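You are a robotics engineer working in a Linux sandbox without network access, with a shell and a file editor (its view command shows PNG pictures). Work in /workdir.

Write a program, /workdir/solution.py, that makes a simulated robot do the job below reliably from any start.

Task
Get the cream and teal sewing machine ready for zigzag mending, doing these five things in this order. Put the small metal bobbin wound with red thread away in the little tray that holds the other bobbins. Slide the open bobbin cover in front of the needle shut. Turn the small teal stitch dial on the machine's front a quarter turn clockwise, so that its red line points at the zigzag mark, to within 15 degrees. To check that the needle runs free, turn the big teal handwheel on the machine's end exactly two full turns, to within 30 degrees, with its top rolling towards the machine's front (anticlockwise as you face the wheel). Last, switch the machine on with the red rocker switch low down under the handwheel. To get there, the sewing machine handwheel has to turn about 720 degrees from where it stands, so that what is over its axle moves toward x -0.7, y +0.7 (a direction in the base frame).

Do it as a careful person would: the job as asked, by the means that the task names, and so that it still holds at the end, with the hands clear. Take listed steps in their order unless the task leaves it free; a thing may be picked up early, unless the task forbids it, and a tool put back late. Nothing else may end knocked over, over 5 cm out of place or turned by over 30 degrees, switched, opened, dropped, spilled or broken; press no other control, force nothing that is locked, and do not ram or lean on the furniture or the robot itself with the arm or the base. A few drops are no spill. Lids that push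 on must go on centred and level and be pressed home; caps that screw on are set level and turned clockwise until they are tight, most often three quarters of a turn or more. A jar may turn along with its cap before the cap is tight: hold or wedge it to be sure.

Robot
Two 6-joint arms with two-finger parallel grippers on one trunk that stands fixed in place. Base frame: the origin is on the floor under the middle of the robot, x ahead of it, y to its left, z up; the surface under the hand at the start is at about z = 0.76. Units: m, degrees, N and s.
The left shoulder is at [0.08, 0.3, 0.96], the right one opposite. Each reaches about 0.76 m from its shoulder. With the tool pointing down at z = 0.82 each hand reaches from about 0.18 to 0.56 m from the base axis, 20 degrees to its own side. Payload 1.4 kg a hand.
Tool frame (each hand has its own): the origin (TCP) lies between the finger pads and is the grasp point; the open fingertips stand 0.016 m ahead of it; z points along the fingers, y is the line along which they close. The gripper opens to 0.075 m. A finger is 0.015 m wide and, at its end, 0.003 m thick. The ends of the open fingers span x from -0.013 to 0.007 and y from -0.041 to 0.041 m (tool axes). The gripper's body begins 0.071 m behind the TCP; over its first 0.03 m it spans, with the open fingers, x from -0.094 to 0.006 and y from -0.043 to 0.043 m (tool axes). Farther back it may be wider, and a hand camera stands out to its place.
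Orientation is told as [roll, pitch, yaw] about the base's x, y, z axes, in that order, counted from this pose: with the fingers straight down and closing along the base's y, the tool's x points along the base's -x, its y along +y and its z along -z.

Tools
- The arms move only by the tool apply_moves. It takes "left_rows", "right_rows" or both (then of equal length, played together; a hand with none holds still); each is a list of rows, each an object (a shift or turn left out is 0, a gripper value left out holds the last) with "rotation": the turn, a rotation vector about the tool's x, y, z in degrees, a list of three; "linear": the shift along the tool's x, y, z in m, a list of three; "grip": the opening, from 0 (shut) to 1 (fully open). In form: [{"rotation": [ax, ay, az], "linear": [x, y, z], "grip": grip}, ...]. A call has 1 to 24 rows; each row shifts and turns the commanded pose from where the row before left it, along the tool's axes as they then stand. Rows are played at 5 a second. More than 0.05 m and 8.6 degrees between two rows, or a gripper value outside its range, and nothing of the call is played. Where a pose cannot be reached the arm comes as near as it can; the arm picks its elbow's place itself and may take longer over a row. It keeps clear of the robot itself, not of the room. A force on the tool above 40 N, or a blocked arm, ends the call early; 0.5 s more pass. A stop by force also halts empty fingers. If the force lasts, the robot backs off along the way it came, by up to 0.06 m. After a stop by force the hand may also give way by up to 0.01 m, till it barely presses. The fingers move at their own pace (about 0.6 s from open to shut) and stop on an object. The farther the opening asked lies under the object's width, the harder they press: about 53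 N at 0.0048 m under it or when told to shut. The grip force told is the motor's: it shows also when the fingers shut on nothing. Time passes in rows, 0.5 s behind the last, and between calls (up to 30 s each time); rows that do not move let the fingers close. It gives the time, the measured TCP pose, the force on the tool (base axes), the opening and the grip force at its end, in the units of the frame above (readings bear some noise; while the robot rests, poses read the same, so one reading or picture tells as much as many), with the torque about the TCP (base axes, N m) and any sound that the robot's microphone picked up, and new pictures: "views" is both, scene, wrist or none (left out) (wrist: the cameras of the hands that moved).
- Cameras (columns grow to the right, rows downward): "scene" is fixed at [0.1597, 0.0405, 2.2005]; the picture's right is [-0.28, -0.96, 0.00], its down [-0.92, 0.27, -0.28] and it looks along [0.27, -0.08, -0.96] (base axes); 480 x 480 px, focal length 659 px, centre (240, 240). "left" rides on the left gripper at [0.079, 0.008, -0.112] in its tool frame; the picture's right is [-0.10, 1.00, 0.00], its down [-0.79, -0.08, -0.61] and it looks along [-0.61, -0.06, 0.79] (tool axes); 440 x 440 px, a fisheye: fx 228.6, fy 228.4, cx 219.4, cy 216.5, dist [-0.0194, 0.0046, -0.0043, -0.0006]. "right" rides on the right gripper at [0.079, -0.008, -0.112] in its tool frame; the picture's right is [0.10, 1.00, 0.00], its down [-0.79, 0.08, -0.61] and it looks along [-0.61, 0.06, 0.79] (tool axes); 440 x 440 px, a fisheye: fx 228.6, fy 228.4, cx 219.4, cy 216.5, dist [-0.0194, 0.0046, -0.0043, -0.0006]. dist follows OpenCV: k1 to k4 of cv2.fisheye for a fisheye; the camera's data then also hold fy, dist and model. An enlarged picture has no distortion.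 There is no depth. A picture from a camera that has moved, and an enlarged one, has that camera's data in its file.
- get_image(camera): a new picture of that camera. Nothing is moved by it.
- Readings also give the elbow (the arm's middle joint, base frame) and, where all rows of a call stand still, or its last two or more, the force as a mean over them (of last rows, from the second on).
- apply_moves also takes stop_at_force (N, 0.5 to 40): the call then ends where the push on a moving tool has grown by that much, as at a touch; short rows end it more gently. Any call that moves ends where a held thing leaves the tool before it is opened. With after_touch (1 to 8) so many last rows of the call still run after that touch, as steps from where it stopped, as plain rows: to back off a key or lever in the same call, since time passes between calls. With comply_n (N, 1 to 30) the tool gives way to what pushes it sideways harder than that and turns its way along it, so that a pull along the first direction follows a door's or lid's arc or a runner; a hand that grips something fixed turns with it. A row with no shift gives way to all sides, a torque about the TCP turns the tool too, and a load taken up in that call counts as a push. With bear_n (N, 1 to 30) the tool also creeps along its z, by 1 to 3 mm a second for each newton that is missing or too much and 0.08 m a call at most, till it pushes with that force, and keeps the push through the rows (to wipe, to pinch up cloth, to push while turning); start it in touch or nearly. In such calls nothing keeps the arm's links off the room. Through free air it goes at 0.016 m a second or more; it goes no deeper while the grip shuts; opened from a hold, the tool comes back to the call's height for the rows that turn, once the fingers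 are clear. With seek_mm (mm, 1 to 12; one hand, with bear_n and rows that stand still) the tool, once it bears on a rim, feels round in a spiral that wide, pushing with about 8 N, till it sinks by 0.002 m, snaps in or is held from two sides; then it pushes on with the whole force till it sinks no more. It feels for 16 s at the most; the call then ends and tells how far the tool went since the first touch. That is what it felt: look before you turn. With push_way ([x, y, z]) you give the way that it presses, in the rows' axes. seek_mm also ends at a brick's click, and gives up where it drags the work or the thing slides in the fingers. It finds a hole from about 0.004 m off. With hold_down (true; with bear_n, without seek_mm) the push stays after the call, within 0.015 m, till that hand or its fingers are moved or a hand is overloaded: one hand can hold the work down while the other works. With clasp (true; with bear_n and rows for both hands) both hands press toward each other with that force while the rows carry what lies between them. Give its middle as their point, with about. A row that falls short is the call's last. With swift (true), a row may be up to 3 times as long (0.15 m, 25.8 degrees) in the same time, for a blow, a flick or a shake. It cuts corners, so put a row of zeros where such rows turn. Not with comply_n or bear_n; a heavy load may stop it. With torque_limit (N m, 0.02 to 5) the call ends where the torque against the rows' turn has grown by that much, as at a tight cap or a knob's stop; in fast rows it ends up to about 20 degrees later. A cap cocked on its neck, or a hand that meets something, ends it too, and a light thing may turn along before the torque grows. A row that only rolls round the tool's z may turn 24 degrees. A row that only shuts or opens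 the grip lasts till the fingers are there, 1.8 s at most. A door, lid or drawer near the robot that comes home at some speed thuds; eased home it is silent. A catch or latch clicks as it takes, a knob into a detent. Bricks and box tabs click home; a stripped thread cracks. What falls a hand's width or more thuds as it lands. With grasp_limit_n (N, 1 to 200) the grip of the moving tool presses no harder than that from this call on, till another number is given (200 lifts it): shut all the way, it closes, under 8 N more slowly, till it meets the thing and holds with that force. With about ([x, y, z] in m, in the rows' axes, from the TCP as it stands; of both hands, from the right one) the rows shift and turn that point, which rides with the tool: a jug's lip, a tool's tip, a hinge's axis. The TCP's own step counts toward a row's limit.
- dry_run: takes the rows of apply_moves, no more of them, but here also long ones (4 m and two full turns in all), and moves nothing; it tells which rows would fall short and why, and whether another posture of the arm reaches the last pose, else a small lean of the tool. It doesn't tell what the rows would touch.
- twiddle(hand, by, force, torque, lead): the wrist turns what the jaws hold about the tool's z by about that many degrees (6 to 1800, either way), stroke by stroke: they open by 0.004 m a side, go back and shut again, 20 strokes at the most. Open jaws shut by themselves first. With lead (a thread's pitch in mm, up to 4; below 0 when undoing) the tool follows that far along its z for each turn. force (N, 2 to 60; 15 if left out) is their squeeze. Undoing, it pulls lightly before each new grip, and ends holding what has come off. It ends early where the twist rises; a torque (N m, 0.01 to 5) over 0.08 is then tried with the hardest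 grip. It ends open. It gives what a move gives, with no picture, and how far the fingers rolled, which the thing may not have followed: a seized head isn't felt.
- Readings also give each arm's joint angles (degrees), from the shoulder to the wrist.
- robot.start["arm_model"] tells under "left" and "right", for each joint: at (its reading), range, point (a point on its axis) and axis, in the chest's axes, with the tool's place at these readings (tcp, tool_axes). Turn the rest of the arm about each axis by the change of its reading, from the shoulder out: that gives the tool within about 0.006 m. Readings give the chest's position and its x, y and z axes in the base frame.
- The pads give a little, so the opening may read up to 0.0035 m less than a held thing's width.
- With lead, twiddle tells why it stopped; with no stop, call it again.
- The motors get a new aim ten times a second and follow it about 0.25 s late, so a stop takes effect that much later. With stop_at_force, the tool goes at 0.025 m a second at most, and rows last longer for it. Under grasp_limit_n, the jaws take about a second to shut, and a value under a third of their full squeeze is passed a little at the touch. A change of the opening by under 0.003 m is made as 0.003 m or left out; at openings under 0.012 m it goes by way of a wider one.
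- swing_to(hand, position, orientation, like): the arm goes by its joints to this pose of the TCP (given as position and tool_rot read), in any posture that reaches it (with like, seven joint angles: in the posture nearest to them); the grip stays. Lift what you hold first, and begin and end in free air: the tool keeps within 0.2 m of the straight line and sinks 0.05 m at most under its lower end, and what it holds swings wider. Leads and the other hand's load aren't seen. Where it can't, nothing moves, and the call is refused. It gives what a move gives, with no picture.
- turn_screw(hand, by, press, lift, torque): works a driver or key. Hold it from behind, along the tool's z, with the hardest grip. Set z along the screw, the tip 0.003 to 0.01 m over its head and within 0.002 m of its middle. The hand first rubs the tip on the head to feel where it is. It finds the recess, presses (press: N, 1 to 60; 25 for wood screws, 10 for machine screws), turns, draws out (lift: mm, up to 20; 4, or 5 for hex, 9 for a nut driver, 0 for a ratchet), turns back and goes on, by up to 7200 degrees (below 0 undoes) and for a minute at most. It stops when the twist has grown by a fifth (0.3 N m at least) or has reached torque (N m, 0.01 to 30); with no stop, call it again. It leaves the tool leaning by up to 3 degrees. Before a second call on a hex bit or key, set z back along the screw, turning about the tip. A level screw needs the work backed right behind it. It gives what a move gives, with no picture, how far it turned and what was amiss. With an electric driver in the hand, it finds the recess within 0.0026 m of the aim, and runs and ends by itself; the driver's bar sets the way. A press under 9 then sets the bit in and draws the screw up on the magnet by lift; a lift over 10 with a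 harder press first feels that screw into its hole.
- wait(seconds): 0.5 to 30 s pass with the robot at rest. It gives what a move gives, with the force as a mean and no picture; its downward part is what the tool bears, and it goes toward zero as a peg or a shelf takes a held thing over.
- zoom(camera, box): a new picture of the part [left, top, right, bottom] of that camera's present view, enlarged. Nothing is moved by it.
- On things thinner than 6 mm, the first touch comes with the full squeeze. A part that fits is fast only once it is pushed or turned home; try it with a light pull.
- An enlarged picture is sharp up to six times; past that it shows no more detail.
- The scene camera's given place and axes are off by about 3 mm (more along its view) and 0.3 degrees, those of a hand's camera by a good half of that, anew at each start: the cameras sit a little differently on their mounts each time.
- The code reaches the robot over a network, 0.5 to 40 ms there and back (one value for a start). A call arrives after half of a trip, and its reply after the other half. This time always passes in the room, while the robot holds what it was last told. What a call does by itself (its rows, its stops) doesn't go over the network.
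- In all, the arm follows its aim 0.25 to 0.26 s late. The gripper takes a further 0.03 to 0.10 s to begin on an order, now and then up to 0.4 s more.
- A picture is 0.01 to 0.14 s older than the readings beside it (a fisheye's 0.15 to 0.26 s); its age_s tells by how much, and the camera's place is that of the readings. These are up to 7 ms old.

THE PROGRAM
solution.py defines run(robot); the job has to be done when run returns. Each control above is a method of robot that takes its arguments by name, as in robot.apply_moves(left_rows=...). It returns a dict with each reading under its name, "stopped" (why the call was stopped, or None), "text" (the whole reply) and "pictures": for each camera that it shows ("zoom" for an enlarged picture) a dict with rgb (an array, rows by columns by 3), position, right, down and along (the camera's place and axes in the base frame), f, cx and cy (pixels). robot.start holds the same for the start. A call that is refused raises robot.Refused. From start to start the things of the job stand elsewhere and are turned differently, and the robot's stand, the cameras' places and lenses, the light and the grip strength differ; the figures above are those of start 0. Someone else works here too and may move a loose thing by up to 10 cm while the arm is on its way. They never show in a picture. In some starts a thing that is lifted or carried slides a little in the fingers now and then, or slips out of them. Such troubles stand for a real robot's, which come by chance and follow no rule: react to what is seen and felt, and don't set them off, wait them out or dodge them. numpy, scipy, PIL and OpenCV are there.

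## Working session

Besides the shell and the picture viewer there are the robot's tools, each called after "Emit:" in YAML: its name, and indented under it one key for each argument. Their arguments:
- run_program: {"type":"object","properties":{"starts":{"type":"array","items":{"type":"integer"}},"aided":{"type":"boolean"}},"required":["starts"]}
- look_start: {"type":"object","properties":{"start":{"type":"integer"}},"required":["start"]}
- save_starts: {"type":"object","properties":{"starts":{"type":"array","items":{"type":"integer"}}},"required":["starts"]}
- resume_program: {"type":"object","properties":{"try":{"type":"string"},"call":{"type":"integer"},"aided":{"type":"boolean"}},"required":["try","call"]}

Start 0 reads:
clock: 0.0
left_position: [0.3944, 0.3016, 0.8935]
left_tool_rot: [0.2, 0.4, -0.2]
left_wrist_force: [-0.2, 0.2, -0.1]
left_wrist_torque: [0.02, 0.01, -0.02]
left_finger_gap: 0.0749
left_finger_force: 0.0
left_joint angles: [-0.1, 26.1, 0.0, 92.2, 62.1, 90.2, -0.4]
left_elbow: [0.196, 0.3, 1.1971]
right_position: [0.3967, -0.3023, 0.8842]
right_tool_rot: [-0.2, 0.0, 0.0]
right_wrist_force: [-0.2, 0.5, 0.1]
right_wrist_torque: [-0.04, -0.01, 0.0]
right_finger_gap: 0.0749
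right_finger_force: 0.1
right_joint angles: [-0.3, 26.8, 0.0, 93.4, 59.9, 90.2, -0.3]
right_elbow: [0.1991, -0.3009, 1.196]
chest position: [0.0, -0.0002, 0.96]
chest axes: [[1.0, 0.0, 0.0], [0.0, 1.0, 0.0], [0.0, 0.0, 1.0]]
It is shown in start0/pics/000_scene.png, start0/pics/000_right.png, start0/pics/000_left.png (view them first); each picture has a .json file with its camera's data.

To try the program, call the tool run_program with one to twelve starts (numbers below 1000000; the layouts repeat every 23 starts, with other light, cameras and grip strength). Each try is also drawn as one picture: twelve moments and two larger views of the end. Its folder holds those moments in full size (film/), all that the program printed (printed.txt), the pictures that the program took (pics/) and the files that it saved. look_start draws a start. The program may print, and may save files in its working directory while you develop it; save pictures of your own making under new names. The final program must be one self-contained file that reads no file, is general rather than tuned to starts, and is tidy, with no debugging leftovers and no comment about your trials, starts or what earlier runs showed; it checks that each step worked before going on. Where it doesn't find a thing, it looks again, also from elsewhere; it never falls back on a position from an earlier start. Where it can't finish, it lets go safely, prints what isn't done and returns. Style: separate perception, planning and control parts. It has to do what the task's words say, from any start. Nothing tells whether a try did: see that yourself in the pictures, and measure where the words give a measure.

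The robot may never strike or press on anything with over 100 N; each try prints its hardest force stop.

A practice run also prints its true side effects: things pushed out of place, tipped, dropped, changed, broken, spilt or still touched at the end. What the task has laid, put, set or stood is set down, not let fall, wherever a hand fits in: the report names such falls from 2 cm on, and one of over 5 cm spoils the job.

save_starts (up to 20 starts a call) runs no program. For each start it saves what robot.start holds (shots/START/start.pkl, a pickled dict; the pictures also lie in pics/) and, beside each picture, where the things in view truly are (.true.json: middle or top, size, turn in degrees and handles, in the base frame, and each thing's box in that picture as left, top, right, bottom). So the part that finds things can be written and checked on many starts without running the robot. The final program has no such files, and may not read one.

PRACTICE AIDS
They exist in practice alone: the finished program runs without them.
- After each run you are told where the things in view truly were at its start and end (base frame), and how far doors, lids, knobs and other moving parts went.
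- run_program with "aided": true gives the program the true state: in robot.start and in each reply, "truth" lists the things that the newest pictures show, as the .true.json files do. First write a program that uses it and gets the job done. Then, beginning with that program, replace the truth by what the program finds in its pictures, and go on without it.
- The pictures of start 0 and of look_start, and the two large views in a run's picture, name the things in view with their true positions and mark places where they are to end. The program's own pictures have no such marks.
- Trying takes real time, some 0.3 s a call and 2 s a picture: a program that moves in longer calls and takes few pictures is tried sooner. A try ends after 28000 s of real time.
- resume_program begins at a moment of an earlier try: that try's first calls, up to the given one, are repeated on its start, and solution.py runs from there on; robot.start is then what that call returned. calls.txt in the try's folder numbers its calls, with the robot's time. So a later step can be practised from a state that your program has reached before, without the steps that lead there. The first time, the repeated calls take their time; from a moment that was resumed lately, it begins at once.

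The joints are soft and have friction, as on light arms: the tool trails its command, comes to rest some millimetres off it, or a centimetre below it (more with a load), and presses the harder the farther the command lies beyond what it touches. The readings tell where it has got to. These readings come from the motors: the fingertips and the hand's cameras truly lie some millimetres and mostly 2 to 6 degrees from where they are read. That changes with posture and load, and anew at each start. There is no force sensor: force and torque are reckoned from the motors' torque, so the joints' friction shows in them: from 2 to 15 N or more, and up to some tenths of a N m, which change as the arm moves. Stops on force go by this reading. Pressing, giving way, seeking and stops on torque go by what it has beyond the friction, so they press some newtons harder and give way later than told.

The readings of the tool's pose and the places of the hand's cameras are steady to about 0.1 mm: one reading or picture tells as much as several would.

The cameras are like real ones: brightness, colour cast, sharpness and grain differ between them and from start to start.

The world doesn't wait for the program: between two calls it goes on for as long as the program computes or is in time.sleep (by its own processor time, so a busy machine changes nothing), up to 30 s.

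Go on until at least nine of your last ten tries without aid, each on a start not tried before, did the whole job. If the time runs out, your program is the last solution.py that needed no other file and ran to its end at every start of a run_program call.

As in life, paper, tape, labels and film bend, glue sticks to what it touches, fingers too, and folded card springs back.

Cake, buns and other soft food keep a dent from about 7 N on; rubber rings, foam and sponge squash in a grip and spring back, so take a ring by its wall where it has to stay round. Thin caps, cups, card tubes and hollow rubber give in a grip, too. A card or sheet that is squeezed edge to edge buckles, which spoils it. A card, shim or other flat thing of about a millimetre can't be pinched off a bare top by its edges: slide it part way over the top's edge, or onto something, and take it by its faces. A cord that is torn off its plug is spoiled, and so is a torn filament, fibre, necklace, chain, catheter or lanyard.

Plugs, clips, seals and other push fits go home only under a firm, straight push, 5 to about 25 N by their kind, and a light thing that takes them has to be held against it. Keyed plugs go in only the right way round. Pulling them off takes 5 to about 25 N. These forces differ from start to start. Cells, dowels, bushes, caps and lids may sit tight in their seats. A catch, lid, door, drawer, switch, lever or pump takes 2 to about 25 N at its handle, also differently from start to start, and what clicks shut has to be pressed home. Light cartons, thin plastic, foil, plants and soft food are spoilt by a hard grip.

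```bash
cd /workdir; ls -laR . | head -50; nproc; free -g; python3 -V; pip list 2>/dev/null
```

```text
.:
total 16
drwxr-xr-x  4 agent agent 4096 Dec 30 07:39 .
drwxr-xr-x 22 root  root  4096 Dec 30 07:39 ..
drwxr-xr-x  2 agent agent 4096 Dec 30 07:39 pics
drwxr-xr-x  3 agent agent 4096 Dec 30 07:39 start0

./pics:
total 8
drwxr-xr-x 2 agent agent 4096 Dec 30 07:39 .
drwxr-xr-x 4 agent agent 4096 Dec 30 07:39 ..

./start0:
total 12
drwxr-xr-x 3 agent agent 4096 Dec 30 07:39 .
drwxr-xr-x 4 agent agent 4096 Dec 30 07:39 ..
drwxr-xr-x 2 agent agent 4096 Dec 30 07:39 pics

./start0/pics:
total 960
drwxr-xr-x 2 agent agent   4096 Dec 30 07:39 .
drwxr-xr-x 3 agent agent   4096 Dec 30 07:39 ..
-rw-r--r-- 1 agent agent    276 Jan  1  1970 000_left.json
-rw-r--r-- 1 agent agent 285620 Jan  1  1970 000_left.png
-rw-r--r-- 1 agent agent    277 Jan  1  1970 000_right.json
-rw-r--r-- 1 agent agent 313265 Jan  1  1970 000_right.png
-rw-r--r-- 1 agent agent    198 Jan  1  1970 000_scene.json
-rw-r--r-- 1 agent agent 357319 Jan  1  1970 000_scene.png
2
               total        used        free      shared  buff/cache   available
Mem:               3           0           3           0           0           3
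Swap:              0           0           0
Python 3.13.15
```

View /workdir/start0/pics/000_scene.png

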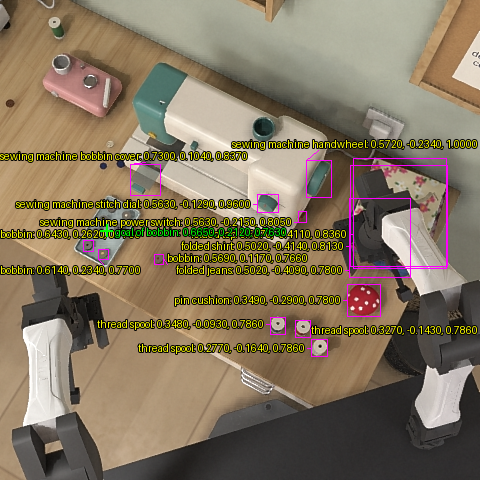

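View /workdir/start0/pics/000_right.png

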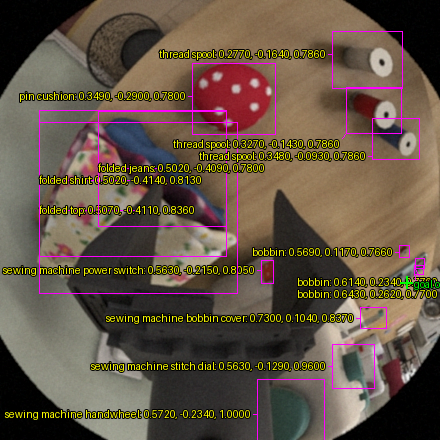

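View /workdir/start0/pics/000_left.png

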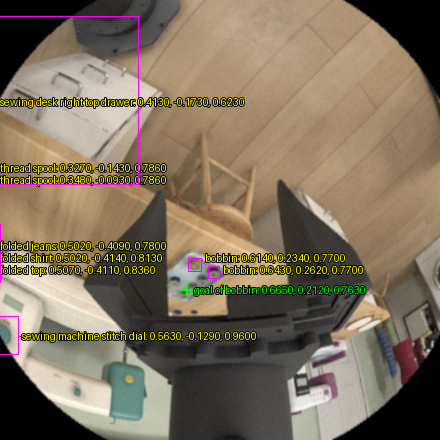

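Emit:
save_starts:
  starts: [0,1,2,3,4,5,6,7,8,9,10,11]

```text
shots/0: start.pkl, pics/000_scene.true.json, pics/000_right.true.json, pics/000_left.true.json
shots/1: start.pkl, pics/000_scene.true.json, pics/000_right.true.json, pics/000_left.true.json
shots/2: start.pkl, pics/000_scene.true.json, pics/000_right.true.json, pics/000_left.true.json
shots/3: start.pkl, pics/000_scene.true.json, pics/000_right.true.json, pics/000_left.true.json
shots/4: start.pkl, pics/000_scene.true.json, pics/000_right.true.json, pics/000_left.true.json
shots/5: start.pkl, pics/000_scene.true.json, pics/000_right.true.json, pics/000_left.true.json
shots/6: start.pkl, pics/000_scene.true.json, pics/000_right.true.json, pics/000_left.true.json
shots/7: start.pkl, pics/000_scene.true.json, pics/000_right.true.json, pics/000_left.true.json
shots/8: start.pkl, pics/000_scene.true.json, pics/000_right.true.json, pics/000_left.true.json
shots/9: start.pkl, pics/000_scene.true.json, pics/000_right.true.json, pics/000_left.true.json
shots/10: start.pkl, pics/000_scene.true.json, pics/000_right.true.json, pics/000_left.true.json
shots/11: start.pkl, pics/000_scene.true.json, pics/000_right.true.json, pics/000_left.true.json
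```

```bash
cd /workdir; cat start0/pics/*.json; python3 -c "
import numpy, scipy, cv2, PIL; print(numpy.__version__, scipy.__version__, cv2.__version__, PIL.__version__)"; python3 -c "import matplotlib" ; python3 -c "import torch"; python3 -c "import sklearn"; which gcc
```

```text
{"position": [0.3172, 0.3097, 1.007], "right": [0.1024, 0.9947, 0.0039], "down": [0.7917, -0.0839, 0.6051], "along": [0.6022, -0.0589, -0.7961], "f": 228.6, "cx": 219.4, "cy": 216.5, "fy": 228.4, "dist": [-0.0194, 0.0046, -0.0043, -0.0006], "model": "fisheye", "age_s": 0.188}{"position": [0.3177, -0.3108, 0.9966], "right": [-0.0969, 0.9953, -0.0022], "down": [0.7876, 0.078, 0.6111], "along": [0.6084, 0.0575, -0.7915], "f": 228.6, "cx": 219.4, "cy": 216.5, "fy": 228.4, "dist": [-0.0194, 0.0046, -0.0043, -0.0006], "model": "fisheye", "age_s": 0.217}{"position": [0.1597, 0.0405, 2.2005], "right": [-0.2766, -0.961, 0.0], "down": [-0.9232, 0.2657, -0.2776], "along": [0.2667, -0.0768, -0.9607], "f": 659.4, "cx": 240.0, "cy": 240.0, "age_s": 0.083}2.3.5 1.16.1 4.12.0 12.3.0Traceback (most recent call last):
  File "<string>", line 1, in <module>
    import matplotlib
ModuleNotFoundError: No module named 'matplotlib'
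Traceback (most recent call last):
  File "<string>", line 1, in <module>
    import torch
ModuleNotFoundError: No module named 'torch'
Traceback (most recent call last):
  File "<string>", line 1, in <module>
    import sklearn
ModuleNotFoundError: No module named 'sklearn'
which: no gcc in (/usr/local/sbin:/usr/local/bin:/usr/sbin:/usr/bin:/sbin:/bin)
```

```bash
cd /workdir; ls -R shots/0; cat shots/0/pics/000_scene.true.json; python3 -c "
import pickle
s=pickle.load(open('shots/0/start.pkl','rb'))
for k,v in s.items():
    if k=='pictures':
        for c,p in v.items(): print(c,{a:(b if a!='rgb' else b.shape) for a,b in p.items()})
    else: print(k,repr(v))
"
```

```text
shots/0:
pics
start.pkl

shots/0/pics:
000_left.json
000_left.png
000_left.true.json
000_right.json
000_right.png
000_right.true.json
000_scene.json
000_scene.png
000_scene.true.json
{"time_s": 0.0, "things": [{"name": "bobbin", "centre": [0.569, 0.117, 0.766], "size": [0.021, 0.021, 0.012], "yaw": 166.0, "tilt": 0, "foot_top_z": [0.76, 0.772], "box": [154, 254, 163, 264]}, {"name": "bobbin tray", "top": [0.665, 0.212, 0.763], "size": [0.132, 0.072], "yaw": 135.0}, {"name": "sewing machine bobbin cover", "centre": [0.73, 0.104, 0.837], "handles": [[0.717, 0.117, 0.834]], "moves": "slides", "axis": [-0.71, 0.71, 0.0], "now": 0.042, "shut_open": [0.0, 0.042], "box": [130, 164, 160, 195]}, {"name": "sewing machine stitch dial", "centre": [0.563, -0.129, 0.96], "handles": [[0.561, -0.127, 0.96]], "moves": "turns", "axis": [0.71, -0.71, 0.0], "pivot": [0.571, -0.136, 0.96], "now": 0.0, "shut_open": [0.0, 180.0], "box": [257, 194, 278, 212]}, {"name": "sewing machine handwheel", "centre": [0.572, -0.234, 1.0], "handles": [[0.571, -0.235, 1.0]], "moves": "turns", "axis": [-0.71, -0.71, 0.0], "pivot": [0.58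, -0.226, 1.0], "now": -0.0, "shut_open": [0.0, 360.0], "box": [306, 160, 331, 197]}, {"name": "sewing machine power switch", "centre": [0.563, -0.215, 0.805], "handles": [[0.561, -0.217, 0.794]], "moves": "turns", "axis": [-0.71, 0.71, 0.0], "pivot": [0.563, -0.215, 0.805], "now": -7.0, "shut_open": [-7.0, 7.0], "box": [298, 211, 306, 222]}, {"name": "pin cushion", "centre": [0.349, -0.29, 0.78], "corners": [[0.342, -0.326, 0.782], [0.384, -0.293, 0.777], [0.353, -0.256, 0.779], [0.315, -0.29, 0.778]], "top_z": 0.801, "box": [347, 284, 380, 316]}, {"name": "folded top", "centre": [0.507, -0.411, 0.836], "size": [0.169, 0.192, 0.019], "yaw": -129.0, "tilt": 0, "foot_top_z": [0.826, 0.845], "box": [353, 158, 446, 268]}, {"name": "folded shirt", "centre": [0.502, -0.414, 0.813], "size": [0.179, 0.192, 0.027], "yaw": -128.0, "tilt": 0, "foot_top_z": [0.8, 0.826], "box": [350, 165, 447, 266]}, {"name": "folded jeans", "centre": [0.502, -0.409, 0.78], "size": [0.172, 0.192, 0.04], "yaw": -130.0, "tilt": 0, "foot_top_z": [0.76, 0.8], "box": [349, 198, 410, 277]}, {"name": "thread spool", "centre": [0.327, -0.143, 0.786], "size": [0.029, 0.028, 0.052], "yaw": 135.0, "tilt": 0, "foot_top_z": [0.76, 0.812], "box": [295, 320, 310, 337]}, {"name": "thread spool", "centre": [0.277, -0.164, 0.786], "size": [0.029, 0.028, 0.052], "yaw": 135.0, "tilt": 0, "foot_top_z": [0.76, 0.812], "box": [311, 339, 327, 356]}, {"name": "thread spool", "centre": [0.348, -0.093, 0.786], "size": [0.029, 0.028, 0.052], "yaw": 135.0, "tilt": 0, "foot_top_z": [0.76, 0.812], "box": [270, 317, 285, 334]}, {"name": "bobbin", "centre": [0.614, 0.234, 0.77], "size": [0.021, 0.021, 0.012], "yaw": 45.0, "tilt": 0, "foot_top_z": [0.764, 0.776], "box": [98, 249, 108, 259]}, {"name": "bobbin", "centre": [0.643, 0.262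, 0.77], "size": [0.021, 0.021, 0.012], "yaw": 45.0, "tilt": 0, "foot_top_z": [0.764, 0.776], "box": [83, 240, 93, 251]}, {"name": "sewing desk right top drawer", "centre": [0.413, -0.173, 0.623], "handles": [[0.271, -0.03, 0.645]], "moves": "slides", "axis": [-0.71, 0.71, 0.0], "now": 0.0, "shut_open": [0.0, 0.343]}]}stopped None
text 'clock: 0.0\nleft_position: [0.3944, 0.3016, 0.8935]\nleft_tool_rot: [0.2, 0.4, -0.2]\nleft_wrist_force: [-0.2, 0.2, -0.1]\nleft_wrist_torque: [0.02, 0.01, -0.02]\nleft_finger_gap: 0.0749\nleft_finger_force: 0.0\nleft_joint angles: [-0.1, 26.1, 0.0, 92.2, 62.1, 90.2, -0.4]\nleft_elbow: [0.196, 0.3, 1.1971]\nright_position: [0.3967, -0.3023, 0.8842]\nright_tool_rot: [-0.2, 0.0, 0.0]\nright_wrist_force: [-0.2, 0.5, 0.1]\nright_wrist_torque: [-0.04, -0.01, 0.0]\nright_finger_gap: 0.0749\nright_finger_force: 0.1\nright_joint angles: [-0.3, 26.8, 0.0, 93.4, 59.9, 90.2, -0.3]\nright_elbow: [0.1991, -0.3009, 1.196]\nchest position: [0.0, -0.0002, 0.96]\nchest axes: [[1.0, 0.0, 0.0], [0.0, 1.0, 0.0], [0.0, 0.0, 1.0]]'
clock 0.0
left_position [0.3944, 0.3016, 0.8935]
left_tool_rot [0.2, 0.4, -0.2]
left_wrist_force [-0.2, 0.2, -0.1]
left_wrist_torque [0.02, 0.01, -0.02]
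left_finger_gap 0.0749
left_finger_force 0.0
left_joint angles [-0.1, 26.1, 0.0, 92.2, 62.1, 90.2, -0.4]
left_elbow [0.196, 0.3, 1.1971]
right_position [0.3967, -0.3023, 0.8842]
right_tool_rot [-0.2, 0.0, 0.0]
right_wrist_force [-0.2, 0.5, 0.1]
right_wrist_torque [-0.04, -0.01, 0.0]
right_finger_gap 0.0749
right_finger_force 0.1
right_joint angles [-0.3, 26.8, 0.0, 93.4, 59.9, 90.2, -0.3]
right_elbow [0.1991, -0.3009, 1.196]
chest position [0.0, -0.0002, 0.96]
chest axes [[1.0, 0.0, 0.0], [0.0, 1.0, 0.0], [0.0, 0.0, 1.0]]
scene {'position': array([0.1597, 0.0405, 2.2005]), 'right': array([-0.2766, -0.961 ,  0.    ]), 'down': array([-0.9232,  0.2657, -0.2776]), 'along': array([ 0.2667, -0.0768, -0.9607]), 'f': 659.4, 'cx': 240.0, 'cy': 240.0, 'age_s': 0.083, 'rgb': (480, 480, 3)}
right {'position': array([ 0.3177, -0.3108,  0.9966]), 'right': array([-0.0969,  0.9953, -0.0022]), 'down': array([0.7876, 0.078 , 0.6111]), 'along': array([ 0.6084,  0.0575, -0.7915]), 'f': 228.6, 'cx': 219.4, 'cy': 216.5, 'fy': 228.4, 'dist': array([-0.0194,  0.0046, -0.0043, -0.0006]), 'model': 'fisheye', 'age_s': 0.217, 'rgb': (440, 440, 3)}
left {'position': array([0.3172, 0.3097, 1.007 ]), 'right': array([0.1024, 0.9947, 0.0039]), 'down': array([ 0.7917, -0.0839,  0.6051]), 'along': array([ 0.6022, -0.0589, -0.7961]), 'f': 228.6, 'cx': 219.4, 'cy': 216.5, 'fy': 228.4, 'dist': array([-0.0194,  0.0046, -0.0043, -0.0006]), 'model': 'fisheye', 'age_s': 0.188, 'rgb': (440, 440, 3)}
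arm_model {'left': {'at': [-0.13, 26.12, 0.0, 92.23, 62.1, 90.2, -0.37], 'range': [[-148.0, 173.0], [-88.0, 118.0], [0.0, 0.0], [2.0, 175.0], [-88.0, 88.0], [2.0, 178.0], [-118.0, 118.0]], 'point': [[0.06, 0.3, -0.0409], [0.08, 0.3, 0.0], [0.08, 0.3, 0.0], [0.1962, 0.3003, 0.237], [0.4403, 0.3009, 0.1735], [0.4793, 0.301, 0.0992], [0.4395, 0.301, 0.0642]], 'axis': [[0.0, 0.0, -1.0], [-0.0023, 1.0, 0.0], [0.0, 0.0, 0.0], [-0.0023, 1.0, 0.0], [-0.0023, 1.0, 0.0], [1.0, 0.0023, -0.0078], [0.0078, -0.0034, 1.0]], 'slides': [False, False, False, False, False, False, False], 'tcp': [0.3945, 0.3016, -0.0664], 'tool_axes': [[-1.0, 0.0041, 0.0078], [0.0041, 1.0, 0.0034], [-0.0078, 0.0034, -1.0]]}, 'right': {'at': [-0.26, 26.75, 0.0, 93.42, 59.87, 90.22, -0.27], 'range': [[-148.0, 173.0], [-88.0, 118.0], [0.0, 0.0], [2.0, 175.0], [-88.0, 88.0], [2.0, 178.0], [-118.0, 118.0]], 'point': [[0.06, -0.3, -0.0409], [0.08, -0.3001, 0.0], [0.08, -0.3001, 0.0], [0.1988, -0.3006, 0.2357], [0.4408, -0.3017, 0.1645], [0.4802, -0.3019, 0.0905], [0.4407, -0.3018, 0.0552]], 'axis': [[0.0, 0.0, 1.0], [0.0045, 1.0, 0.0], [0.0, 0.0, 0.0], [0.0045, 1.0, 0.0], [0.0045, 1.0, 0.0], [-1.0, 0.0045, 0.0007], [-0.0007, -0.0037, -1.0]], 'slides': [False, False, False, False, False, False, False], 'tcp': [0.3966, -0.3023, -0.0758], 'tool_axes': [[-1.0, -0.0003, 0.0007], [-0.0003, 1.0, -0.0038], [-0.0007, -0.0037, -1.0]]}}
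```

Emit:
save_starts:
  starts: [12,13,14,15,16,17,18,19,20,21,22]

```text
shots/12: start.pkl, pics/000_scene.true.json, pics/000_right.true.json, pics/000_left.true.json
shots/13: start.pkl, pics/000_scene.true.json, pics/000_right.true.json, pics/000_left.true.json
shots/14: start.pkl, pics/000_scene.true.json, pics/000_right.true.json, pics/000_left.true.json
shots/15: start.pkl, pics/000_scene.true.json, pics/000_right.true.json, pics/000_left.true.json
shots/16: start.pkl, pics/000_scene.true.json, pics/000_right.true.json, pics/000_left.true.json
shots/17: start.pkl, pics/000_scene.true.json, pics/000_right.true.json, pics/000_left.true.json
shots/18: start.pkl, pics/000_scene.true.json, pics/000_right.true.json, pics/000_left.true.json
shots/19: start.pkl, pics/000_scene.true.json, pics/000_right.true.json, pics/000_left.true.json
shots/20: start.pkl, pics/000_scene.true.json, pics/000_right.true.json, pics/000_left.true.json
shots/21: start.pkl, pics/000_scene.true.json, pics/000_right.true.json, pics/000_left.true.json
shots/22: start.pkl, pics/000_scene.true.json, pics/000_right.true.json, pics/000_left.true.json
```

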